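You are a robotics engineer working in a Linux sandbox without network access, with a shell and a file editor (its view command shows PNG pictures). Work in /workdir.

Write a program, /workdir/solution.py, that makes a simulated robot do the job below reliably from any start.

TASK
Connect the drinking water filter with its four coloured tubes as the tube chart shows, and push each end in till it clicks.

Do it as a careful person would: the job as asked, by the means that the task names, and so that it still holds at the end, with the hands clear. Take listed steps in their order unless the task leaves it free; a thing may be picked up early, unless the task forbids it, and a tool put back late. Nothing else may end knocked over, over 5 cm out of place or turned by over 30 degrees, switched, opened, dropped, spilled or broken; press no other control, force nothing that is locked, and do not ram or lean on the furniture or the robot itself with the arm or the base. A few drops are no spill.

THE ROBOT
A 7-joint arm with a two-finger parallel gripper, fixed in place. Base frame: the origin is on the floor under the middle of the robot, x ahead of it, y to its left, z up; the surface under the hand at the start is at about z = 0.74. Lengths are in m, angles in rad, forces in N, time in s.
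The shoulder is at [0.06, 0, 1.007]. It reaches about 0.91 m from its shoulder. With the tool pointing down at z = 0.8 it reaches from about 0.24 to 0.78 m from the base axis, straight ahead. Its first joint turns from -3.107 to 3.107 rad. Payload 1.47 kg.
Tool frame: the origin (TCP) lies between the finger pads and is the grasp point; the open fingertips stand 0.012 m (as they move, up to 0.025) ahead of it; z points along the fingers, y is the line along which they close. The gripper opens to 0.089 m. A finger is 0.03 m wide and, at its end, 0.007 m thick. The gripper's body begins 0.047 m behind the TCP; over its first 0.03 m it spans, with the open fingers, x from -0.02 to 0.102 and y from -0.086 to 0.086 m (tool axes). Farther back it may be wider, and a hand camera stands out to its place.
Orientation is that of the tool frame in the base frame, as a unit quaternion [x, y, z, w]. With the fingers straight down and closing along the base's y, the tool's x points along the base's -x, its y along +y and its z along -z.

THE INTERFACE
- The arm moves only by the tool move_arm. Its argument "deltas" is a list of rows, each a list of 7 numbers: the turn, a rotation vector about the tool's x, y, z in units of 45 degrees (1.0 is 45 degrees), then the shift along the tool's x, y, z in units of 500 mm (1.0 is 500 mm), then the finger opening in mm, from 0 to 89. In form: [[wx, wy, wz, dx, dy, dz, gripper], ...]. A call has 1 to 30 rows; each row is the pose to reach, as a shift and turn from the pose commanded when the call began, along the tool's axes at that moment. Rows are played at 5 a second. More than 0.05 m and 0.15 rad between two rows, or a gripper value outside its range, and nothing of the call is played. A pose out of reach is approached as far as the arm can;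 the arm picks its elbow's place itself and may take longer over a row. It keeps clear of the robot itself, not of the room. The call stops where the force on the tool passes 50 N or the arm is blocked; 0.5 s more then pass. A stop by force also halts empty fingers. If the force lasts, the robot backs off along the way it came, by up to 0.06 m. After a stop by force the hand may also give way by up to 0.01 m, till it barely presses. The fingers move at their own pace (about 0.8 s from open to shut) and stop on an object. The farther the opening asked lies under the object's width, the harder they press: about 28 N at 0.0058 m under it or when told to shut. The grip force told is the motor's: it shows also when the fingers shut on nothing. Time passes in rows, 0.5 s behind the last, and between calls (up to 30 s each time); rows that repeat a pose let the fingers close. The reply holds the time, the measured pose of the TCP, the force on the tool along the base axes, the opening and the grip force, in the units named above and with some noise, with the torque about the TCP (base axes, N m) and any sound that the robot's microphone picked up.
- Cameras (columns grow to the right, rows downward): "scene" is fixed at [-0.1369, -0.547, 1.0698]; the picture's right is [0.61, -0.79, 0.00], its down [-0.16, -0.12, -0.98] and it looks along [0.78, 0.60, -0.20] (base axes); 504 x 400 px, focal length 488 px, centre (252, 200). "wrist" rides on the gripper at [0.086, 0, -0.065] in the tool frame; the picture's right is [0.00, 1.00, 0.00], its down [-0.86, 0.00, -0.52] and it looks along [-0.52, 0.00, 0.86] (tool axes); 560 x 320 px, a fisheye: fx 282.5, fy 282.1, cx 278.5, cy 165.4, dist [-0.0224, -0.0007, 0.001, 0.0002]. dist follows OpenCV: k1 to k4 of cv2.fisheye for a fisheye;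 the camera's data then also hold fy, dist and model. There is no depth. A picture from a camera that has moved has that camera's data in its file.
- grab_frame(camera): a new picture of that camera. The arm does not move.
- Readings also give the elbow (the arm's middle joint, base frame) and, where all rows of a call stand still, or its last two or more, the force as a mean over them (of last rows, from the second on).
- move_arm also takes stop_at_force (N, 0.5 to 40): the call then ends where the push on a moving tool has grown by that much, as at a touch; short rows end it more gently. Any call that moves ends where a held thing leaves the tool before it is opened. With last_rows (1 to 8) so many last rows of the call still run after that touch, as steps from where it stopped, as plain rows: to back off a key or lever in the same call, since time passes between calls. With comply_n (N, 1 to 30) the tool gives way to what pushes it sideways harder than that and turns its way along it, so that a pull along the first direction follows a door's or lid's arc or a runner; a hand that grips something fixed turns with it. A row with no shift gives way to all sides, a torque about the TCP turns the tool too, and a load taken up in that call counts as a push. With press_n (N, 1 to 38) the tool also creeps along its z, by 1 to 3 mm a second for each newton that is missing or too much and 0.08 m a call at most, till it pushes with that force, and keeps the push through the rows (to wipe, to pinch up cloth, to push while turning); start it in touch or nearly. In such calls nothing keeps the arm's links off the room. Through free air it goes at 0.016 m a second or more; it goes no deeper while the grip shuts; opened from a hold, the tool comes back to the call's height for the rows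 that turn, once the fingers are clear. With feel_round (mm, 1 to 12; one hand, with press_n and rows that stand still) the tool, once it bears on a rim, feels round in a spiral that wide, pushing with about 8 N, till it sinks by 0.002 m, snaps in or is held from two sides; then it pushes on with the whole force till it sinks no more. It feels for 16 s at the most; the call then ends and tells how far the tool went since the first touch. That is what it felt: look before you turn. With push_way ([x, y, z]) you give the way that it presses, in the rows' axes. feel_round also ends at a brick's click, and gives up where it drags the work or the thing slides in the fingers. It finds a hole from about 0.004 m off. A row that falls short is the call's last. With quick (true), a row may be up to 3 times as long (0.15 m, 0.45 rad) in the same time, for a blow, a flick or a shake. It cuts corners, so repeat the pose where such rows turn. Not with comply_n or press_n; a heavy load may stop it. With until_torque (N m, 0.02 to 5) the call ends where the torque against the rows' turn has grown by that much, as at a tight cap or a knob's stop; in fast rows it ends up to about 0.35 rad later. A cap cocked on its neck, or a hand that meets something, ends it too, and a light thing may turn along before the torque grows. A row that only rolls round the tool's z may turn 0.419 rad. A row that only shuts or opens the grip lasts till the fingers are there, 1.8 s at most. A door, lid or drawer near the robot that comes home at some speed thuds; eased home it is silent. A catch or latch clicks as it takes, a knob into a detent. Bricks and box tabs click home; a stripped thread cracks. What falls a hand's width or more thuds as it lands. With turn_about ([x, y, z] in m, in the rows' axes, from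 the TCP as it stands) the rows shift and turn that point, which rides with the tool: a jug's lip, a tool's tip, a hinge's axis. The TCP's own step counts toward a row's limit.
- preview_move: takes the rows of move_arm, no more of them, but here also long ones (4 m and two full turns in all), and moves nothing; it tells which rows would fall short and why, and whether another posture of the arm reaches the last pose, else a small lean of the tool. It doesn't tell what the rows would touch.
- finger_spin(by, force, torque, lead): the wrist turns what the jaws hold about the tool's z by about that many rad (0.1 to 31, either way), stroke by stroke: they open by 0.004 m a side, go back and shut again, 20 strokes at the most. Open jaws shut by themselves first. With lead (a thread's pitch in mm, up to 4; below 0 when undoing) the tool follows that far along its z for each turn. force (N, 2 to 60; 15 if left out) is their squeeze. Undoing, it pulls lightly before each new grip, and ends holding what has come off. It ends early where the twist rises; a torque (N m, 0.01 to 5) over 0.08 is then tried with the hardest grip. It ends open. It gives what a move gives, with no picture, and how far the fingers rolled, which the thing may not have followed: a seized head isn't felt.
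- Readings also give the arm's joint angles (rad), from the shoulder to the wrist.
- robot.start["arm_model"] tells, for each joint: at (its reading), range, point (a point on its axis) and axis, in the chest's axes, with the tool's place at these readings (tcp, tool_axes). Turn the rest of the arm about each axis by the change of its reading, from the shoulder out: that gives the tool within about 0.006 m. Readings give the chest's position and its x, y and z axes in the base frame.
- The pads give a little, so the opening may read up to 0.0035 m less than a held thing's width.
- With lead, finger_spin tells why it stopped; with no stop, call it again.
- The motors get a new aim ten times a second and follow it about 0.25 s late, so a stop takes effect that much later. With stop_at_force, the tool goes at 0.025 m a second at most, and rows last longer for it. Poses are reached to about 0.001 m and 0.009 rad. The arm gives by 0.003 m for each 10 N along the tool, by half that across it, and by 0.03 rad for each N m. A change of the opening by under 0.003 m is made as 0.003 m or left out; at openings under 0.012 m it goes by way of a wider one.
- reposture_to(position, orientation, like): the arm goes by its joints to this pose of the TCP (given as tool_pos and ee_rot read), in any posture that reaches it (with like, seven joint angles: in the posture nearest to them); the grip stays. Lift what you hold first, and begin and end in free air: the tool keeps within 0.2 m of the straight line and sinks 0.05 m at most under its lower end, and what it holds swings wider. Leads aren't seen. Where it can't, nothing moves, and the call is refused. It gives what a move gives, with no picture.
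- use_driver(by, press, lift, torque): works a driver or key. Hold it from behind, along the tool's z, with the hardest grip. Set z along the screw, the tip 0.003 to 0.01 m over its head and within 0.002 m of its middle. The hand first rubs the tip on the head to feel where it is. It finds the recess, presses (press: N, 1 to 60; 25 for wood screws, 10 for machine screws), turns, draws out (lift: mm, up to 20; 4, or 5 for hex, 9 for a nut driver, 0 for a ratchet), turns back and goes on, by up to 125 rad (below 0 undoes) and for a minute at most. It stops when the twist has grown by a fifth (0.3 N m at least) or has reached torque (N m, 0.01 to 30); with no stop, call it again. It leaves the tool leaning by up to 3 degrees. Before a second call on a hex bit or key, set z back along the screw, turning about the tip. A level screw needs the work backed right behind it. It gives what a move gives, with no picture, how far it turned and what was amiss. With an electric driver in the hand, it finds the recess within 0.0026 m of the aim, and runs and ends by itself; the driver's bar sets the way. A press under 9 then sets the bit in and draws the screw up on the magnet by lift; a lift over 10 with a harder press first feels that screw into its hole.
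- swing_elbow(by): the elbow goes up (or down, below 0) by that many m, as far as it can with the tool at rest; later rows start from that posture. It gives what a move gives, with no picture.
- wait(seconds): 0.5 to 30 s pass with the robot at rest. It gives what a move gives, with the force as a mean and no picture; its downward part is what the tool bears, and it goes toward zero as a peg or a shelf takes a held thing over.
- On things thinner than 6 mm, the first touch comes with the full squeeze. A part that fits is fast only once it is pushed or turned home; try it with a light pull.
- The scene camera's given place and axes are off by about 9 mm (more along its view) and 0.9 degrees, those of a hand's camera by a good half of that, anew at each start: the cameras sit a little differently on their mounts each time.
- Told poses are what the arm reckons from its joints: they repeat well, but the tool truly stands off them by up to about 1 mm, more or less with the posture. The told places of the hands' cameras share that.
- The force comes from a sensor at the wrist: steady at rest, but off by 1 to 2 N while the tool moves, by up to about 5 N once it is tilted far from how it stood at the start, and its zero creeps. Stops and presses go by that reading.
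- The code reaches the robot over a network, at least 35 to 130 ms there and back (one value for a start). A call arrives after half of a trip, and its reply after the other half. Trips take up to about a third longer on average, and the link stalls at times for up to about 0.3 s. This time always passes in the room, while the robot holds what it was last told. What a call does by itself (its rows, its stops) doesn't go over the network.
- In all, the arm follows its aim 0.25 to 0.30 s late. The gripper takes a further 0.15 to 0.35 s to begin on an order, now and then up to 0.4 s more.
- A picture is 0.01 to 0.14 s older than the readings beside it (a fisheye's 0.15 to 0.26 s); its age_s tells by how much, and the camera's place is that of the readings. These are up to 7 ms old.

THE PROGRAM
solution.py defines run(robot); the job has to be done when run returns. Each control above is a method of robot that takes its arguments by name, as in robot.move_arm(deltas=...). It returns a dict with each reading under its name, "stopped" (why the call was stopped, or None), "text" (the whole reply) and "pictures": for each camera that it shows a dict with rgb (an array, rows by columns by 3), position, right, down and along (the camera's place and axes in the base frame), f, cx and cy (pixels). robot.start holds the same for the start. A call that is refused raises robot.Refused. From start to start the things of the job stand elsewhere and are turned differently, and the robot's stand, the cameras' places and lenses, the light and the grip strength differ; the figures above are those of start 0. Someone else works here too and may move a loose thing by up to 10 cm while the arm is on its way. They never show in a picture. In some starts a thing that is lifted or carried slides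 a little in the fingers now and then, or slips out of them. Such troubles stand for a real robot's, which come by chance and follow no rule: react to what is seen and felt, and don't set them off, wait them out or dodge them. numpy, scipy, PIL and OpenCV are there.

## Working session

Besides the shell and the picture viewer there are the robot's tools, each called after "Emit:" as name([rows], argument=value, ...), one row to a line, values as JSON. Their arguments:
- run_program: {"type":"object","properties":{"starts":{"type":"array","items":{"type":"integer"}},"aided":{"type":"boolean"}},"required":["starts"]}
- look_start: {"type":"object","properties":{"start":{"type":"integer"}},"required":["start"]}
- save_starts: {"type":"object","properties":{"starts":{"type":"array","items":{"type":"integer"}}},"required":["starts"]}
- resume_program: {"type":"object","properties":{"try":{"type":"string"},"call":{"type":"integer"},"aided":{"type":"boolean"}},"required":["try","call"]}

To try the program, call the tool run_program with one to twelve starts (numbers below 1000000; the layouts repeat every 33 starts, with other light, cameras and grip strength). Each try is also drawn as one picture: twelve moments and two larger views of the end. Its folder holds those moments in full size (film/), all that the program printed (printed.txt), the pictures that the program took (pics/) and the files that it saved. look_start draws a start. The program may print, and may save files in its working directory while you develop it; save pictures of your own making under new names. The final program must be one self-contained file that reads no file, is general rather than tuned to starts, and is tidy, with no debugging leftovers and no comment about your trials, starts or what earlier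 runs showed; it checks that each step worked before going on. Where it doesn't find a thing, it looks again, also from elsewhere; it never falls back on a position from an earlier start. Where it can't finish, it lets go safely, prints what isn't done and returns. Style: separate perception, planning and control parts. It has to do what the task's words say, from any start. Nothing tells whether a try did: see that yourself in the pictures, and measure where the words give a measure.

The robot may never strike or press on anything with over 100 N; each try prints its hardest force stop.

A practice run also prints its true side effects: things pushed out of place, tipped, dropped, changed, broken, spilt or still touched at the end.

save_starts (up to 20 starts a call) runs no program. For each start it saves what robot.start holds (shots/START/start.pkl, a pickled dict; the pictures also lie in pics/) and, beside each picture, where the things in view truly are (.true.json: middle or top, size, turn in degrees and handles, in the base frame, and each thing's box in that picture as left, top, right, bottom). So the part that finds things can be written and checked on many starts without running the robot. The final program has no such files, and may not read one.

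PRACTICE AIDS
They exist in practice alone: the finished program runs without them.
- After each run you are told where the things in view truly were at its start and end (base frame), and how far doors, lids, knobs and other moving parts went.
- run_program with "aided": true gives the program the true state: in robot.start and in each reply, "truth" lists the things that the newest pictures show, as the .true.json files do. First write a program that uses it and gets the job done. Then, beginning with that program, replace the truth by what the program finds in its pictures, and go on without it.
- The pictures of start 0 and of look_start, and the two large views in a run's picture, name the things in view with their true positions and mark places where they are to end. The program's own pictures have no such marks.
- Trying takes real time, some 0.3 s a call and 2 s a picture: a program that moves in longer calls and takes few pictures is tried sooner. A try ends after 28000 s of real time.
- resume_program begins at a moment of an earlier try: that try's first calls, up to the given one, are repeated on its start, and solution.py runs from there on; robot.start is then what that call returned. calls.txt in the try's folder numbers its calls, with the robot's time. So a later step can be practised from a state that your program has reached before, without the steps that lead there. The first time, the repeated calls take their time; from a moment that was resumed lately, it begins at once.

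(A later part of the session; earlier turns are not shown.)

View /workdir/runs/035_start88/film.png

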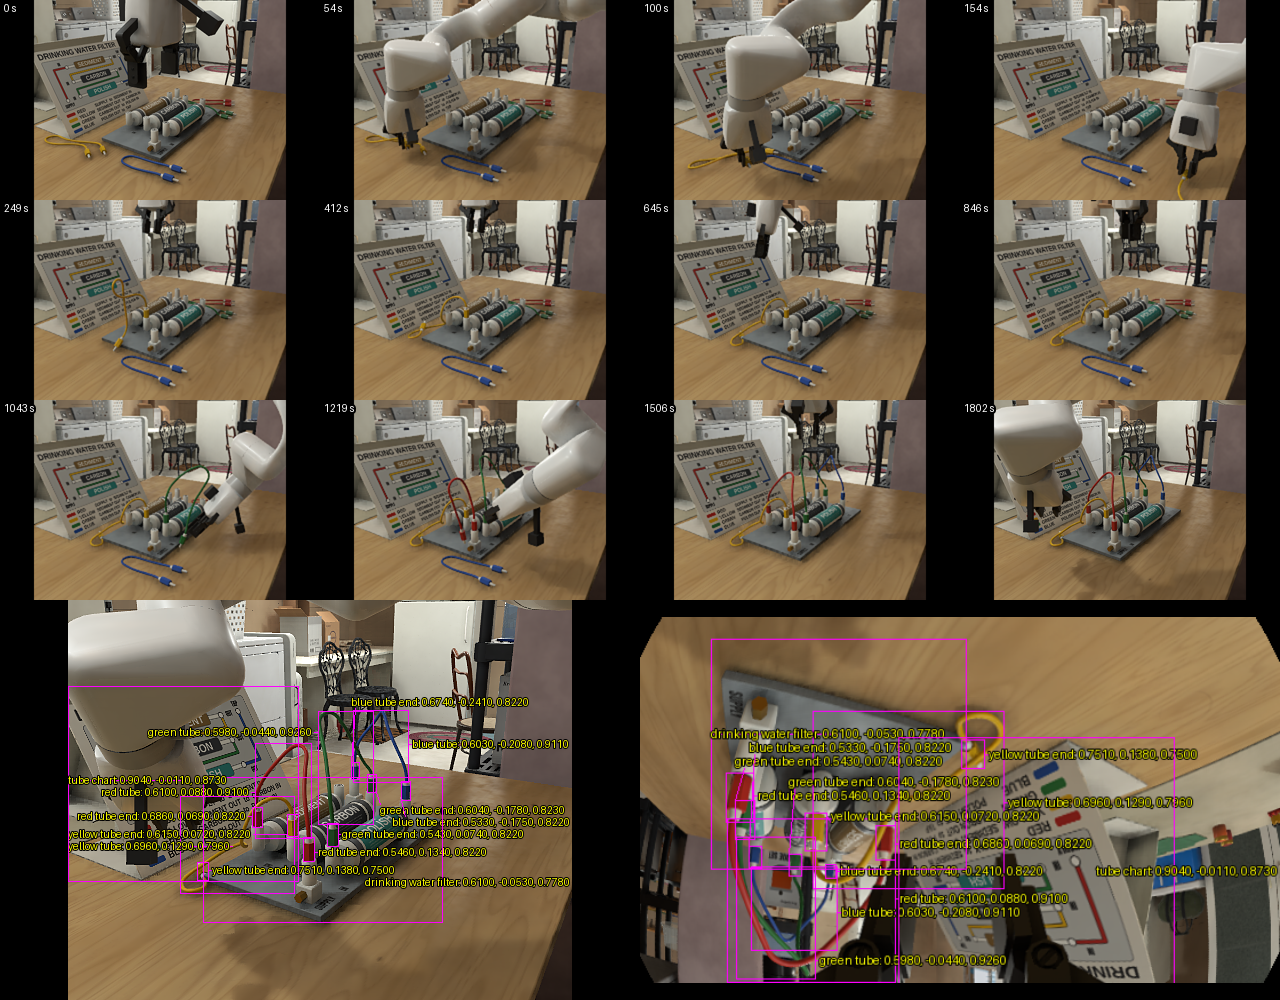

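```bash
cd /workdir && ls && wc -l src/* && python lg.py 035_start88 260 440
```

```text
bench.py
build.sh
cl.py
clicks.py
dev
ed.py
final.sh
hang.pk
hang.py
hg.py
hs.py
hv.py
ins.py
kin.py
kink.py
kink2.py
land.py
lf.py
lg.py
lib.py
m1.txt
mklib.sh
mkres.py
mock.py
mom.py
mont.py
oc.py
ov.py
pics
pk.py
pn.py
pp.py
pu.py
pu2.py
reg.py
rod.py
rod2.py
rr.py
runs
shapes.pk
shots
solution.py
src
src_v2
src_v3
src_v4
src_v5
src_v6
src_v7
src_v8
st.py
start0
summ.py
sv.py
sw.py
sw6.py
t1.py
t10.py
t11.py
t12.py
t13.py
t14.py
t15.py
t16.py
t17.py
t18.py
t19.py
t2.py
t20.py
t21.py
t23.py
t24.py
t25.py
t26.py
t3.py
t30.py
t4.py
t5.py
t6.py
t7.py
t8.py
t9.py
tch.py
tr.py
tr2.py
viz
yaw.py
   105 src/a_head.py
    93 src/b_view.py
   131 src/c_filter.py
    24 src/d_colour.py
   273 src/e_ends.py
   144 src/g_geom.py
   148 src/h_room.py
   452 src/i_plan.py
   126 src/k_arm.py
   535 src/l_job.py
  2031 total
 t=260.0 [0.6278 0.2589 0.9916] [105 -20 0] err [0.5 0.1 0.8] F [-0.5, -0.5, 0.0] w 0.0308 q [0.6 0.7 -0.1 1.1 -0.3 1.5 -1.3] el 1.21
 t=261.6 [0.627 0.2588 0.8733] [105 -39 0] err [-0.3 -0. -0.1] F [0.2, 0.1, -0.1] w 0.0308 q [0.8 0.8 -0.2 1.2 -0.5 1.4 -1.1] el 1.16
 pic 19 locate
 t=266.1 [0.5595 0.1915 0.8739] [165 -38 0] err [-0.4 0.1 0.5] F [0.1, -0.2, -0.5] w 0.0308 q [0.4 0.2 -0. 2.3 -1.2 0.4 -1.4] el 1.29
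 pic 20 locate
 END found4 yellow m0.79 [0.6542 0.1757 0.7517] az+90 168 tilt 49.3 err [0.4 -0.3 0.2] true yaw -82.0 tilt 49
 retraced 792
 cost ((8.6), (4.8))
 STATE 3 call None
 second SEDIMENT OUT 8.6 4.8 lean 52 [66. -4. 15.] round -145 to -158 wide 0.0
 t=274.7 [0.6227 0.1488 1.0303] [66 -4 15] err [1.2 -0.5 0.3] F [-0.1, -0.2, 0.0] w 0.0308 q [0.3 0.7 -0.1 0.8 0.2 1.9 -0.9] el 1.20
 t=284.4 [0.6672 0.1699 0.8223] [66 -5 15] err [-0.8 0.5 0.] F [0.3, 0.4, 0.6] w 0.0308 q [0.3 1. -0.1 1. 0.2 1.5 -1.] el 1.13
 pic 21 take
 END take yellow m0.64 [0.6519 0.18 0.7531] az+90 171 tilt 51.9 err [-0.8 -6.2 3.4] true yaw 166.0 tilt 87
 t=290.2 [0.6585 0.1743 0.7837] [68 -2 18] err [-0.9 0.9 -0.2] F [0.0, 0.3, 0.9] w 0.0308 q [0.3 1. -0.1 1. 0.2 1.4 -1.] el 1.12
 t=292.2 [0.6585 0.1744 0.7839] [68 -2 18] err [-0.9 1. 0.] F [0.2, 0.4, 0.8] w 0.0147 q [0.3 1. -0.1 1. 0.2 1.4 -1.] el 1.12
 t=293.2 [0.6583 0.1742 0.7884] [68 -2 17] err [-1.1 0.8 -0.5] F [0.1, 0.3, -0.1] w 0.0147 q [0.3 1. -0.1 1. 0.2 1.4 -1.] el 1.12
 t=304.4 [0.7147 0.0646 0.9171] [-34 -8 0] err [0.3 0.5 -1.2] F [0.1, -0.5, -0.5] w 0.0147 q [0.3 0.9 -0.4 0.9 0.4 1.5 0.5] el 1.15
 t=309.2 [0.7071 -0.0204 0.9088] [-83 -45 -1] err [47.6 153.6 -0.3] F [-3.2, 2.0, -1.7] w 0.0147 q [-0.2 1. -0.3 0.8 0.9 1.8 1.1] el 1.11 stopped in row 16: TOUCH
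 t=311.3 [0.6999 -0.0388 0.907] [-95 -52 -1] err [31. 145.6 -10.3] F [-4.8, 3.1, -1.7] w 0.0147 q [-0.2 0.9 -0.2 1.1 1. 1.6 1.] el 1.16 stopped in row 5: TOUCH
 t=319.4 [0.6686 -0.1865 0.9188] [-158 -22 0] err [-0.3 -2.1 1.5] F [-0.4, 0.7, -0.5] w 0.0147 q [0.1 0.5 -0.6 1.7 0.7 0.8 2.] el 1.25
 pic 22 aim_at
 aim 3 [-0.3 0.4 0. -1.1] [-0.4 0.3 0.]
 t=321.3 [0.6553 -0.1917 0.8641] [-157 -52 0] err [0.1 -2. 1.] F [-0.3, 0.8, -0.4] w 0.0147 q [-0.2 0.4 -0.3 2. 1.6 0.7 1.] el 1.25
 t=325.6 [0.6576 -0.1968 0.8645] [-157 -52 0] err [0.3 -2.1 1.4] F [-0.2, 1.0, -0.4] w 0.0147 q [-0.2 0.5 -0.3 2. 1.6 0.7 1.] el 1.25
 t=330.2 [0.6572 -0.1967 0.8457] [-157 -52 0] err [-0.1 -2. 1.6] F [-0.4, 0.5, 0.0] w 0.0147 q [-0.2 0.5 -0.3 2. 1.7 0.7 1.] el 1.24
 h [-0. -2.1 6.6]
 t=331.4 [0.6508 -0.1984 0.8649] [-157 -52 0] err [0.2 -1.4 1.8] F [-0.2, 0.7, -0.3] w 0.0147 q [-0.2 0.4 -0.3 2. 1.6 0.7 1.] el 1.25
 t=336.0 [0.6505 -0.1987 0.8457] [-157 -52 0] err [-0.1 -1.7 1.6] F [-0.2, 0.7, -0.4] w 0.0147 q [-0.2 0.5 -0.3 2. 1.7 0.7 1.] el 1.24
 h [-0.1 -1.9 6.6]
 t=337.4 [0.6643 -0.1929 0.8646] [-157 -52 0] err [0.7 -1.3 1.5] F [-0.2, 0.4, -0.6] w 0.0147 q [-0.2 0.5 -0.3 1.9 1.6 0.7 1.] el 1.25
 t=342.0 [0.6638 -0.1936 0.8453] [-157 -52 0] err [0.2 -2. 1.2] F [-0.6, 0.7, -0.2] w 0.0147 q [-0.2 0.5 -0.3 1.9 1.7 0.7 1.] el 1.24
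 h [0.3 -2.2 6.2]
The yellow tube: the port is not felt.
 t=352.3 [0.6783 -0.1122 0.9105] [-128 -52 1] err [0.8 -2.4 1.4] F [-0.2, 0.3, -0.7] w 0.0147 q [-0.2 0.5 -0.3 1.7 1.2 1.1 1.1] el 1.24
 t=361.8 [0.7158 0.0872 0.9187] [-16 1 0] err [1.8 -1.9 0.7] F [0.2, -0.1, -0.3] w 0.0147 q [0.4 0.7 -0.4 1.2 0.2 1.3 0.3] el 1.19
 t=372.3 [0.6617 0.1719 0.7862] [68 -2 17] err [2.3 -1.5 2.3] F [-0.7, 0.2, 3.6] w 0.0147 q [0.2 1. 0. 1. 0.1 1.4 -1.] el 1.12
 t=374.1 [0.662 0.1728 0.7842] [68 -2 17] err [2.6 -0.6 0.3] F [-0.3, 2.3, 1.2] w 0.0308 q [0.2 1. 0. 1. 0.1 1.4 -1.] el 1.12
 t=378.4 [0.6698 0.1595 0.871] [68 -2 17] err [2.4 -2.2 1.2] F [-0.1, -0.2, -0.2] w 0.0308 q [0.2 1. 0. 0.8 0.1 1.6 -1.] el 1.13
 t=388.6 [0.5862 0.1387 1.0905] [68 -2 17] err [1.7 -0.9 0.5] F [-0.3, -0.2, 0.1] w 0.0308 q [0.2 0.6 0. 0.8 0.1 2. -0.9] el 1.22
 t=390.6 [0.5062 0.1176 1.0904] [68 0 0] err [1.7 -0.7 0.4] F [-0.2, -0.2, -0.3] w 0.0308 q [0.3 -0.1 -0. 1.8 -0. 1.4 -0.9] el 1.30
 t=392.8 [0.5063 0.1176 1.0903] [68 0 0] err [1.8 -0.7 0.3] F [-0.1, -0.3, -0.3] w 0.0801 q [0.3 -0.1 -0. 1.7 -0. 1.4 -0.9] el 1.30
 t=395.0 [0.5063 0.1176 1.0903] [68 0 0] err [1.8 -0.7 0.3] F [-0.2, -0.4, -0.3] w 0.0308 q [0.3 -0.1 -0. 1.7 -0. 1.4 -0.9] el 1.30
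 t=398.4 [0.5924 0.0362 1.0685] [140 8 0] err [1.4 -1.2 0.3] F [-0.2, -0.1, 0.0] w 0.0308 q [0.1 0.3 -0.1 1.4 0.1 1.6 -2.4] el 1.27
 pic 23 overviews
search 0.54 [0.609 -0.055 0.817 -0.052]
 follow [(([0.61 , -0.053, 0.817, -0.043]), 3), (([0.61 , -0.053, 0.817, -0.043]), 3)]
 STATE 4 call None
 t=401.7 [0.5456 0.1879 1.0901] [135 -14 0] err [2. -0.9 0.9] F [0.0, -0.4, -0.1] w 0.0308 q [0.4 0.1 0.1 1.6 -0.2 1.4 -1.8] el 1.29
 pic 24 trace
 t=408.1 [0.6598 0.0938 1.113] [-23 3 0] err [1.7 -1. 1.1] F [-0.1, -0.4, -0.4] w 0.0308 q [0.3 0.5 -0.3 0.9 0.1 1.7 0.5] el 1.23
 pic 25 trace
 t=411.8 [0.6243 -0.0047 1.0906] [-90 -14 0] err [1.1 -1.3 1.4] F [-0.1, -0.3, 0.2] w 0.0308 q [0.2 0.4 -0.5 1.3 0.4 1.6 1.4] el 1.26
 pic 26 trace
 traced 3 169
 t=416.5 [0.7312 0.0272 0.8834] [-105 -39 0] err [1.4 -2.8 1.1] F [-0.3, -0.2, -0.4] w 0.0308 q [0. 0.8 -0.3 1.3 1. 1.2 1.2] el 1.19
 pic 27 locate
 t=423.4 [0.6876 0.1328 0.9607] [72 -14 0] err [2.1 -2. 0.7] F [0.0, 0.0, -0.3] w 0.0308 q [0.3 0.8 -0.1 0.8 -0.1 1.6 -1.] el 1.17
 t=426.6 [0.7271 0.1721 0.8641] [120 -39 0] err [2.7 -1.9 0.6] F [-0.1, -0.2, -0.1] w 0.0308 q [0.6 0.9 -0.2 1.2 -0.6 1.1 -1.4] el 1.16
 pic 28 locate
 END found4 yellow m0.72 [0.76 0.1113 0.7737] az+90 26 tilt 105.9 err [-0.3 1. 0.3] true yaw -147.0 tilt 107
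 t=430.9 [0.7272 0.1719 0.8631] [120 -39 0] err [2.4 -2.3 0.3] F [-0.1, -0.2, -0.3] w 0.0308 q [0.6 0.9 -0.2 1.2 -0.6 1.1 -1.4] el 1.16
 pic 29 locate
 t=435.0 [0.6228 0.1566 0.9052] [165 -39 0] err [2.7 -1.7 0.2] F [-0.1, -0.3, -0.5] w 0.0308 q [0.3 0.2 -0. 2.1 -1.1 0.4 -1.6] el 1.28
 pic 30 locate
 END found5 yellow m0.74 [0.7601 0.1111 0.7736] az+90 25 tilt 106.1 err [-0.1 0.8 0.1] true yaw -147.0 tilt 107
 retraced 773
 cost None
 STATE 5 call None
 rearrange way 24 later 25.7
 shift 20.8 ((13.9), ([-0.032, -0.046, -0.004]), ([33., 3., -37.]), 45, ([-0.004, -0.008, -0.018]))
```

```bash
cd /workdir && cat src/l_job*
```

```text
class Eyes:
    """Takes pictures with the hand camera."""

    def __init__(self, arm):
        self.arm, self.mount, self.cast = arm, np.zeros(6), np.ones(3)

    def look(self, plugs=()):
        """A view with the fingers and the sleeves of some plugs blanked out."""
        reply = self.arm.robot.grab_frame(camera="wrist")
        dbg_pic(self.arm, reply, self.mount, self.cast)  #DBG
        view = View(reply["pictures"]["wrist"], self.mount, self.cast)
        fingers = hand_balls(self.arm.width)[:FINGERS]
        view.hide(self.arm.pose.at(fingers[:, :3]), fingers[:, 3])
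        view.hide(np.reshape([plug.middle for plug in plugs], (-1, 3)), [SLEEVE_RADIUS] * len(plugs))
        return view

    def look_from(self, pose, room=None, plugs=()):
        if room:
            self.arm.travel(pose, room)
        else:
            self.arm.play(through(self.arm.aim, pose) + [pose] * 2)
        return self.look(plugs)

    def overviews(self, room=None):
        """Views from high over the places where the filter may stand."""
        for x, y in ((0.6, 0.03), (0.55, 0.2), (0.55, -0.15), (0.45, 0.0)):
            azimuth = np.copysign(2.45, self.arm.aim.angles[0])
            yield self.look_from(viewpoint([x, y, TABLE_Z + PORT_HEIGHT], 0.34, azimuth, 0.26).in_reach(), room)

    def survey(self):
        """Calibrate the camera on the filter; gives the filter's pose and the views taken."""
        for overview in self.overviews():
            rough = search_filter(overview)
            if rough is None:
                continue
            way, views = np.sign(self.arm.aim.angles[0]), [overview]
            for y, distance, azimuth, tilt in SURVEY:
                target = rough.to_base([0.0, way * y, PORT_HEIGHT])
                views.append(self.look_from(viewpoint(target, distance, way * np.radians(azimuth), np.radians(tilt)).in_reach()))
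            fitted = calibrate(views, rough)
            if fitted:
                self.mount, filter_ = fitted
                self.cast = white_balance(views[3], filter_)
                for view in views:
                    view.cast = self.cast
                return filter_, views
        raise Trouble("the filter was not found")

    def follow_filter(self, scene):
        """Find the filter again, in case it has been moved."""
        for view in self.overviews(scene.room()):
            rough = search_filter(view, scene.filter.table_z)
            fits = [refit_filter([view], guess, (0.015, 0.006, 0.003)) for guess in (scene.filter, rough) if guess]
            fitted, rings = max(fits, key=lambda fit: fit[1])
            print(" follow", [(f.pose.round(3), n) for f, n in fits])  #DBG
            if rings >= 2:
                return scene.move_filter(fitted)
            if rough:
                return scene.move_filter(rough) if np.linalg.norm(rough.pose[:2] - scene.filter.pose[:2]) > 0.015 else None


class Hand:
    """Grips, carries and pushes in tube ends."""

    def __init__(self, arm):
        self.arm, self.hold, self.width, self.trail, self.unloaded = arm, None, 0.0, [], arm.wrench

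    def end(self):
        return self.hold.end(self.arm.pose)

    def close_on(self, end, pose, approach, widths):
        over, self.unloaded = pose.shifted(approach * 0.025), self.arm.settled_wrench()
        arrived = self.arm.feel(self.arm.aim.towards(over) + over.towards(pose, 0.01) + [pose], 5)
        if not arrived and np.linalg.norm(self.arm.pose.position - pose.position) > 0.003:
            raise Trouble("something is in the fingers' way")
        hold = Hold.taken(self.arm.pose, end)
        self.arm.grip(0.0)
        if not widths[0] < self.arm.width < widths[1]:
            raise Trouble("the fingers have not caught it")
        self.hold, self.width, self.trail = hold, self.arm.width, [pose]
        self.carry([pose.shifted(UP * 0.005)] * 2)

    def open(self):
        if self.arm.opening < OPENING:
            self.arm.grip(OPENING)
        self.hold = None

    def check(self):
        if self.arm.width < self.width - 0.004 or "left the tool" in self.arm.reply["text"]:
            self.hold = None
            raise Trouble("it slipped out of the fingers")

    def carry(self, poses, careful=False):
        done = self.arm.feel(poses, 5) if careful else self.arm.play(poses)
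        self.trail += poses if done else poses[:self.arm.reached(poses)]
        self.check()
        if not done:
            raise Trouble("it is caught on the way")

    def draw_out(self, poses):
        """Draw what is held along some poses without turning it; False where something else comes along with it."""
        pulls = []
        for pose in [pose for a, b in zip([self.arm.aim] + poses, poses) for pose in a.towards(b, 0.02)]:
            self.carry([pose] * 2, careful=True)
            pulls.append(np.linalg.norm(self.arm.settled_wrench()[0] - self.unloaded[0]))
            print("  pull %.2f" % pulls[-1])  #DBG
            if len(pulls) > 1 and min(pulls[-2:]) > TUBE_DRAG:
                return False
        return True

    def shed(self, room):
        """Rise and spread the fingers, as a bent tube may ride on them."""
        self.arm.rise(room)
        self.arm.grip(0.08)
        self.arm.grip(OPENING)

    def draw_back(self):
        """Take the open fingers off whatever is between them."""
        self.open()
        self.trail = []
        away = self.arm.aim.backed(0.09)
        self.arm.feel(through(self.arm.aim, away.in_reach()) + [away.in_reach()])

    def put_back(self):
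        """Return what is held to where it was taken, and draw back."""
        if self.hold:
            self.arm.feel(self.trail[::-1], 5)
        self.draw_back()

    def height_over(self, top):
        print("   h", ((self.end().shoulder - top) * 1000).round(1))  #DBG
        return self.end().shoulder[2] - top[2]

    def touch(self, spot, azimuth, start, force):
        """Lower the stem on a spot of a port's top, from a height: how far it sinks past the top, infinite if nothing stops it."""
        above = self.hold.upright(spot + UP * (STEM_LENGTH + start), azimuth)
        clear = self.arm.aim.shifted(UP * max(above.position[2] - self.arm.aim.position[2], 0.0))
        self.carry([clear] + clear.towards(above, 0.01) + [above])
        touched = not self.arm.go(above.shifted(-UP * (start + 0.011)), step=0.001, stop_at_force=force)
        self.check()
        depth = STEM_LENGTH - self.height_over(spot)
        return depth if touched and depth < 0.009 else np.inf

    def find_hole(self, top, azimuth):
        """Set the stem into a port's hole: feel how high the rim is, then try the likeliest places."""
        axes, search = np.array([heading(azimuth), heading(azimuth + np.pi / 2)]), HoleSearch()
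        self.carry(self.arm.aim.towards(self.hold.upright(top + UP * (STEM_LENGTH + 0.008), azimuth), 0.01))
        self.unloaded = self.arm.settled_wrench()
        for offset in RIM_SPOTS:
            depth = self.touch(top + offset @ axes, azimuth, 0.008, 4)
            if np.isfinite(depth):
                break
            search.missed(offset, depth)
        else:
            raise Trouble("the port is not felt")
        self.hold = Hold(self.hold.shoulder - depth * self.hold.axis, self.hold.lean)
        search.missed(offset, 0.0)
        for _ in range(TOUCHES):
            offset = search.best()
            depth = self.touch(top + offset @ axes, azimuth, 0.003, 6)
            print("  touch", offset * 1000, round(depth * 1000, 1))  #DBG
            if 0.0027 < depth < np.inf:
                return
            search.missed(offset, depth)
        raise Trouble("the port's hole was not found")

    def load(self, point):
        """The force on the hand, and its moment about a point."""
        force, torque = self.arm.wrench - self.unloaded
        return force, torque + np.cross(self.arm.pose.position - point, force)

    def push(self, top, lowest, limit):
        """Push down ever harder, twisting to and fro against the friction, till the click, a height or a force."""
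        stem = top - UP * 0.005
        for twist in (0.07, *[-0.14, 0.14] * 9):
            force, moment = self.load(stem)
            print("   push %.1f" % (self.height_over(top) * 1000), force.round(1), moment.round(2), np.degrees(self.arm.pose.angles).round(1))  #DBG
            if self.arm.clicks or self.height_over(top) < lowest or force[2] > limit:
                break
            aim = straight_push(self.arm.aim, stem, force, moment, 0.0 if np.hypot(*force[:2]) > 3.5 else 3.0)
            if not self.arm.go(aim.turned(UP * twist, stem), step=0.0025, rest=1):
                break
        self.arm.go(self.arm.pose)
        self.open()

    def seat(self, top, azimuth, lean):
        """Push an end that stands in a port: with a fresh grip, then with the fingertips on the back of its sleeve."""
        self.hold = Hold.planned(lean, 0.011)
        self.arm.go(self.hold.upright(top + UP * 0.008, azimuth), step=0.01)
        self.unloaded = self.arm.settled_wrench()
        self.arm.grip(0.0)
        if not SLEEVE_WIDTHS[0] < self.arm.width < SLEEVE_WIDTHS[1]:
            return self.open()
        self.push(top, 0.001, 34)
        if not self.arm.clicks:
            self.hold = Hold.pressing(lean)
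            above = self.hold.upright(top + UP * (SLEEVE_LENGTH + STEM_LENGTH + 0.003), azimuth)
            self.arm.go(above, step=0.01)
            self.unloaded = self.arm.settled_wrench()
            self.arm.grip(0.01)
            if not self.arm.go(above.shifted(-UP * 0.022), step=0.002, stop_at_force=3):
                self.push(top, SLEEVE_LENGTH - 0.001, 29)
            self.open()

    def insert(self, top, azimuth):
        lean, self.arm.clicks = self.hold.lean, 0
        self.find_hole(top, azimuth)
        self.push(top, 0.001, 34)
        if not self.arm.clicks:
            self.seat(top, azimuth, lean)


class Job:
    """Connects the tubes one after the other."""

    def __init__(self, robot):
        self.arm = Arm(robot)
        self.eyes, self.hand = Eyes(self.arm), Hand(self.arm)
        self.scene, self.failed, self.pinched = None, [], []

    def run(self):
        self.arm.opening = OPENING
        filter_, views = self.eyes.survey()
        self.scene = Scene(filter_)
        self.scene.note(views)
        for tube in TUBES:
            self.scene.places[tube] = likely_places(views, tube.colour, self.scene.room(), self.scene.free)[:2]
        self.connect_all()

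    def connect_all(self):
        for _ in range(ROUNDS):
            for tube in TUBES:
                self.connect(tube)
            self.inspect()
            if not self.undone():
                break

    def undone(self):
        home = self.scene.plugged - self.scene.proud if self.scene else ()
        return [f"{tube.colour} tube in {port}" for tube in TUBES for port in tube.ports if port not in home]

    def park(self):
        self.hand.open()
        if self.scene:
            with contextlib.suppress(Trouble):
                self.arm.rise(self.scene.room())

    def connect(self, tube):
        """Do whatever a tube still needs; after trouble, look again and go on from what is found."""
        for _ in range(ATTEMPTS):
            if self.pinched.count(tube) >= 2:
                return
            try:
                dbg_state(self)  #DBG
                for port in self.scene.proud.intersection(tube.ports):
                    self.press_again(tube, port)
                if not self.scene.plugs(tube):
                    self.plug_first(tube)
                    dbg_state(self)  #DBG
                if len(self.scene.plugs(tube)) == 1:
                    self.plug_second(tube)
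                return
            except Trouble as trouble:
                print(f"The {tube.colour} tube: {trouble}.")
                if self.hand.trail and not self.hand.hold:
                    self.scene.places[tube] = [[*self.arm.pose.position[:2], TABLE_Z + 0.02]] + self.scene.places[tube][:1]
                self.hand.put_back()
                self.hand.shed(self.scene.room())
                self.eyes.follow_filter(self.scene)

    def places_to_look(self, tube):
        """Where a tube's loose ends may be: first the known places, then what a scan of the table shows."""
        known = list(np.array(self.scene.places[tube]))
        yield from known
        last = known[0][:2] if known else self.arm.aim.position[:2]
        for x, y in sorted(SCAN, key=lambda place: np.linalg.norm(place - last)):
            pose = viewpoint([x, y, TABLE_Z], 0.36, azimuth_of((x, y)), 0.1).in_reach()
            room = self.scene.room()
            yield from likely_places([self.eyes.look_from(pose, room)], tube.colour, room, self.scene.free)[:2]

    def locate(self, tube, places, views=()):
        """A tube's loose ends, from as many views of some places as it takes."""
        plugs, views = self.scene.plugs(tube), list(views)
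        for place in places:
            for _ in range(2):
                room = self.scene.room()
                poses = plan_views(place, self.arm.aim, room, 0.85 if plugs else 0.35, [unit(view.place - place) for view in views])
                views = views[-4:] + [self.eyes.look_from(pose, room, plugs) for pose in poses]
                ends = find_ends(views, tube.colour, self.scene.free)[:2 - len(plugs)] if poses else []
                for end in ends: dbg_end(end, tube.colour, "found%d" % len(end.views))  #DBG
                if poses:
                    self.scene.note(views[-2:])
                if not ends or ends[0].match > 0.75 and min(np.linalg.norm(view.place - ends[0].middle) for view in ends[0].views) < 0.3:
                    break
                place = ends[0].middle
            if ends:
                levels = [room.floor(end.middle) + LYING_HEIGHT for end in ends]
                return [fit_end(end.views, end, tube.colour, level) if lies_flat(end, level) else end for end, level in zip(ends, levels)]
        return []

    def trace(self, tube):
        """See how a half-connected tube runs, and where its free end is."""
        (plug,), room, (end, course) = self.scene.plugs(tube), self.scene.room(), self.scene.hanging[tube]
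        target = (plug.shoulder + course.mean(0)) / 2
        views = [self.eyes.look_from(pose, room, [plug]) for pose in loop_views(target, self.arm.aim, room)]
        points = trace_tube(views, tube.colour, plug.shoulder, self.scene.free)
        course = joined(points, [plug])
        print(" traced", len(views), len(course))  #DBG
        if len(course) < 30:
            raise Trouble("it is not where it was plugged in")
        places = [end.middle for end in find_ends(views, tube.colour, self.scene.free)[:1]] + [course[course[:, 2].argmin()], end.middle]
        self.scene.hanging[tube] = Hanging(End(places[0] - UP * SLEEVE_LENGTH / 2, -UP), course)
        ends = self.locate(tube, places, views)
        if not ends:
            raise Trouble("its free end was not found")
        course = thinned(joined(points, [plug, ends[0]]), ends[0].views, tube.colour)
        print(" retraced", len(course))  #DBG
        self.scene.hanging[tube] = Hanging(ends[0], course[np.linalg.norm(course - ends[0].middle, axis=1) > 0.02])
        return self.scene.hanging[tube]

    def take(self, tube, grasp, room):
        """Grip an end, after a last look at it from close by."""
        self.failed.append(grasp.pose)
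        above = grasp.pose.shifted(grasp.approach * APPROACH)
        entry = side_entry(above, room)
        if entry: print(" entry", (entry.position - above.position).round(3))  #DBG
        if not (self.arm.travel(entry or above, room) and (not entry or self.arm.feel(entry.towards(above, 0.01) + [above] * 3))):
            raise Trouble("the hand does not get to it")
        view = self.eyes.look(self.scene.plugs(tube))
        end, level = grasp.end, room.floor(grasp.end.middle) + LYING_HEIGHT
        end = fit_end([view], end, tube.colour, level) if lies_flat(end, level) else fit_end(end.views + [view], end, tube.colour)
        dbg_end(end, tube.colour, "take")  #DBG
        if overlap(end, patch_of(view, end, tube.colour)) < 0.5 or np.linalg.norm(end.middle - grasp.end.middle) > 0.008:
            raise Trouble("the end is not where it was")
        self.hand.close_on(end, grasp.hold.on(end, grasp.side, grasp.pose.angles[0]), grasp.approach, SLEEVE_WIDTHS)

    def take_piece(self, grasp, room):
        """Grip a tube somewhere between its ends."""
        self.failed.append(grasp.pose)
        if not self.arm.travel(grasp.pose.shifted(grasp.approach * APPROACH), room):
            raise Trouble("it is out of reach")
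        self.hand.close_on(grasp.end, grasp.pose.shifted(-UP * 0.0015), grasp.approach, TUBE_WIDTHS)

    def lift(self, tube, pitch, room):
        hold, end = self.hand.hold, self.hand.end()
        course = np.concatenate([self.scene.lying[tube], [end.shoulder - end.axis * tube.length / 2]])
        drag = drag_path(self.arm.aim, course, room)
        print(" drag", len(drag))  #DBG
        if not self.hand.draw_out(drag):
            self.pinched.append(tube)
            raise Trouble("it is pinched and drags something along")
        over = self.hand.end().middle - (0.0 if drag else 0.06) * end.axis
        path = lift_path(hold, self.arm.aim, [*over[:2], CARRY_Z], pitch)
        self.scene.lying[tube] = np.zeros((0, 3))
        self.hand.carry(path + path[-1:] * 2, careful=True)

    def move_tube(self, tube, ends, room, planner):
        """Lay a tube down in front of the filter, where it is easy to take."""
        grasp = plan_move(ends, self.scene.lying[tube], room, planner, self.failed)
        piece = None if grasp and grasp.cost < 4 else plan_piece(self.scene.lying[tube], room.adding(ends), self.failed)
        print(" move", [g and (round(g.cost, 1), round(np.degrees(g.hold.lean)), np.degrees(g.pose.angles).round(), g.pose.position.round(3)) for g in (grasp, piece)])  #DBG
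        if piece and (grasp is None or piece.cost + 2 < grasp.cost):
            ways, lead = (-1, 1), azimuth_of(piece.end.middle - self.scene.lying[tube].mean(0)) - piece.pose.angles[0]
            self.take_piece(piece, room)
        elif grasp:
            ways, lead = (trailing_side(grasp, ends, self.scene.lying[tube]),), 0.0
            self.take(tube, grasp, room)
        else:
            raise Trouble("no part of it can be taken")
        self.lift(tube, 0.0, room)
        self.lay_down(tube, room, ways, lead)

    def lay_down(self, tube, room, ways, lead):
        """Draw a hanging tube along the table and let it go; the hand moves `lead` off its own azimuth."""
        hold = self.hand.hold
        first, last = plan_lay_down(tube, self.arm.aim, room, ways)
        angles = [wrap(azimuth_of(last - first) - lead), np.pi / 2 - hold.lean]
        print(" lay", first, last)  #DBG
        above = Pose.holding(hold.shoulder, [*first[:2], CARRY_Z], [angles[0], 0.0])
        low, down = (Pose.holding(hold.shoulder, last + UP * height, angles) for height in (0.02, 0.0015))
        self.hand.carry(carry_path(hold, self.arm.aim, above, self.scene.filter))
        self.hand.carry([pose.in_reach() for pose in above.towards(low, 0.025)], careful=True)
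        self.arm.go(down, step=0.005, stop_at_force=4)
        self.hand.open()
        self.hand.trail = []
        self.arm.go(self.arm.aim.shifted(UP * 0.06))
        self.scene.places[tube] = [last - (0.02 + 0.1 * abs(np.sin(lead))) * unit(last - first)]

    def plug_first(self, tube):
        for moves in range(3):
            ends = self.locate(tube, self.places_to_look(tube))
            if ends:
                self.scene.places[tube] = [np.mean([end.middle for end in ends], axis=0)]
            room = self.scene.room(without=tube)
            planner = FirstPlanner(tube, room)
            plan = plan_first(ends, self.scene.lying[tube], room, planner, self.failed)
            if plan: print(" plan %.1f %.1f lean %.0f" % (plan[0], plan[1].cost, np.degrees(plan[1].hold.lean)), np.degrees(plan[1].pose.angles).round(), plan[2])  #DBG
            if plan and plan[0] < 9 + 10 * moves:
                break
            self.move_tube(tube, ends, room, planner)
        else:
            raise Trouble("no end lies well enough to be taken")
        _, grasp, side = plan
        self.take(tube, grasp, room)
        self.lift(tube, HOVER_PITCH, room)
        side = hanging_side(self.eyes.look(), tube, self.hand.end(), self.arm.pose) or side
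        _, port, azimuth = planner.best(self.hand.hold, side)
        print(" first", port, round(np.degrees(azimuth)), side)  #DBG
        hold = self.hand.hold
        landing = landing_pose(tube, hold, self.scene.filter.port(port), azimuth, side)
        hover = Pose.holding(hold.shoulder, hold.end(landing).shoulder + UP * 0.09, [azimuth, HOVER_PITCH]).in_reach()
        self.hand.carry(carry_path(hold, self.arm.aim, hover, self.scene.filter) + [hover] * 3)
        top = self.aim_at(port)
        self.scene.hanging[tube] = expected_hanging(tube, top, hanging_azimuth(tube, azimuth, side), room)
        self.hand.carry(self.arm.aim.towards(landing_pose(tube, hold, top, azimuth, side).in_reach(), 0.012))
        self.insert(tube, port, top, azimuth)

    def rearrange(self, tube, hanging, port):
        """Bring a half-connected tube's free end to where it is easier to take."""
        room, plug = self.scene.room(without=tube), End(self.scene.filter.port(port), -UP)
        later = functools.partial(FirstPlanner(tube, room).second_cost, port)
        way = azimuth_of((hanging.course.mean(0) if tube.splay else hanging.end.middle) - plug.shoulder)
        print(" rearrange way %.0f later %.1f" % (np.degrees(way), later(way)))  #DBG
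        if tube.splay and (move := plan_shift(hanging, plug, later, room, self.failed)):
            self.lift_over(tube, plug, *move)
        elif azimuths := plan_swivel(hanging, plug, way, later, room):
            print(" swivel", np.degrees(azimuths))  #DBG
            self.swivel(tube, plug.shoulder, *azimuths)
        else:
            return False
        return True

    def lift_over(self, tube, plug, grasp, angle, shift):
        """Lift a free end over whatever holds it, and let it go at another place."""
        end, course = self.scene.hanging[tube]
        if grasp.end is end:
            self.take(tube, grasp, self.scene.room())
        else:
            self.take_piece(grasp, self.scene.room())
        path = shift_path(self.arm.aim, plug, angle, shift - UP * 0.005)
        self.hand.carry(path[:-1], careful=True)
        self.arm.feel(path[-1:] * 2, 3)
        self.hand.draw_back()
        self.scene.move_hanging(tube, angle, shift)
        self.hand.shed(self.scene.room())

    def swivel(self, tube, top, before, after):
        """Turn a plugged end in its port."""
        poses = [EASY_HOLD.upright(top + UP * 0.003, azimuth) for azimuth in np.linspace(before, after, 2 + int(abs(after - before) / 0.06))]
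        if not self.arm.travel(poses[0].backed(APPROACH), self.scene.room()):
            raise Trouble("the hand does not get to its plug")
        self.hand.close_on(End(top, -UP), poses[0], -poses[0].frame[:, 2], SLEEVE_WIDTHS)
        self.arm.play(poses + poses[-1:] * 3, until_torque=0.4)
        self.scene.move_hanging(tube, self.arm.pose.angles[0] - before)
        self.hand.draw_back()

    def plug_second(self, tube):
        (plug,), (first, port) = self.scene.plugs(tube), sorted(tube.ports, key=lambda port: port not in self.scene.plugged)
        top = self.scene.filter.port(port)
        for changes in range(3):
            hanging = self.trace(tube)
            swing = plan_second(hanging, plug, top, self.scene.room(without=tube), self.failed)
            print(" cost", swing and (round(swing.cost, 1), round(swing.grasp.cost, 1)))  #DBG
            dbg_state(self)  #DBG
            if changes == 2 or swing and good_enough(tube, swing, changes) or not self.rearrange(tube, hanging, first):
                break
        if not swing:
            raise Trouble("its free end does not hang well enough to be taken")
        print(" second %s %.1f %.1f lean %.0f" % (port, swing.cost, swing.grasp.cost, np.degrees(swing.grasp.hold.lean)), np.degrees(swing.grasp.pose.angles).round(), "round %.0f to %.0f" % (np.degrees(swing.around), np.degrees(swing.azimuth)), "wide", swing.wide)  #DBG
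        self.take(tube, swing.grasp, self.scene.room())
        path = through(self.arm.aim, *swing_path(self.hand.hold, self.arm.aim, plug, top, swing))
        self.hand.carry(path + path[-1:] * 3, careful=True)
        self.insert(tube, port, self.aim_at(port), swing.azimuth)

    def aim_at(self, port):
        """The top of a port, from a look close over it."""
        view = self.eyes.look()
        fitted, rings = refit_filter([view], self.scene.filter, (0.008, 0.003))
        pixel = find_ring(view, fitted.port(port), 0.003)
        print(" aim", rings, ((fitted.pose - self.scene.filter.pose) * 1000).round(1), pixel is not None and ((view.on_level(pixel, fitted.pose[2]) - self.scene.filter.port(port)) * 1000).round(1))  #DBG
        if pixel is None and rings < 2:
            raise Trouble("its port is not where it was")
        if rings >= 3:
            self.scene.move_filter(fitted)
        return fitted.port(port) if pixel is None else view.on_level(pixel, fitted.pose[2])

    def insert(self, tube, port, top, azimuth):
        self.hand.insert(top, azimuth)
        self.confirm(tube, port, top)
        self.failed.clear()

    def press_again(self, tube, port):
        top, room, hold = self.scene.filter.port(port), self.scene.room(without=tube), EASY_HOLD
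        azimuth = AZIMUTHS[np.argmin(insertion_costs(hold, top, room) + self.scene.crowding(tube, top))]
        if not self.arm.travel(hold.upright(top + UP * 0.008, azimuth).backed(0.06), self.scene.room()):
            raise Trouble(f"the hand does not get to {port}")
        self.arm.clicks = 0
        self.hand.seat(top, azimuth, hold.lean)
        self.confirm(tube, port, top)

    def confirm(self, tube, port, top):
        """Draw back from a port and make sure that the end sits in it."""
        self.hand.draw_back()
        height = plug_height(self.eyes.look(), tube.colour, top)
        print(" PLUGGED", tube.colour, port, self.arm.clicks, height)  #DBG
        dbg_end(End(top, -UP), tube.colour, "plug")  #DBG
        self.scene.record(port, 0.0 if self.arm.clicks else height)
        if port not in self.scene.plugged - self.scene.proud:
            self.scene.places[tube] = [top - UP * 0.05]
            raise Trouble(f"it has not clicked home in {port}")

    def inspect(self):
        """Look at the plugs from both ends of the filter, and take back those that are not home."""
        for side in (1, -1) if self.arm.aim.position[1] > self.scene.filter.pose[1] else (-1, 1):
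            views = [self.eyes.look_from(pose, self.scene.room()) for pose in inspection_views(self.scene.room(), side)]
            heights = {port: standing_height(views, tube.colour, self.scene.filter.port(port))
                       for tube in TUBES for port in self.scene.plugged.intersection(tube.ports) if PORTS[port][1] * side > 0}
            seen = {port: height for port, height in heights.items() if height is not None}
            print(" inspect", {port: round(height * 1000, 1) for port, height in seen.items()})  #DBG
            usual = np.clip(np.median([*seen.values(), 0.001]), 0.0, 0.003)
            for port, height in seen.items():
                self.scene.record(port, height - usual)


def run(robot):
    job = Job(robot)
    try:
        job.run()
    except Cap: return print('Stopping: cap', job.undone())  #DBG
    except (Trouble, robot.Refused) as trouble:
        print(f"Stopping: {trouble}.")
        job.hand.put_back()
    job.park()
    print("Not done: " + ", ".join(job.undone()) if job.undone() else "All eight ends are home.")
```

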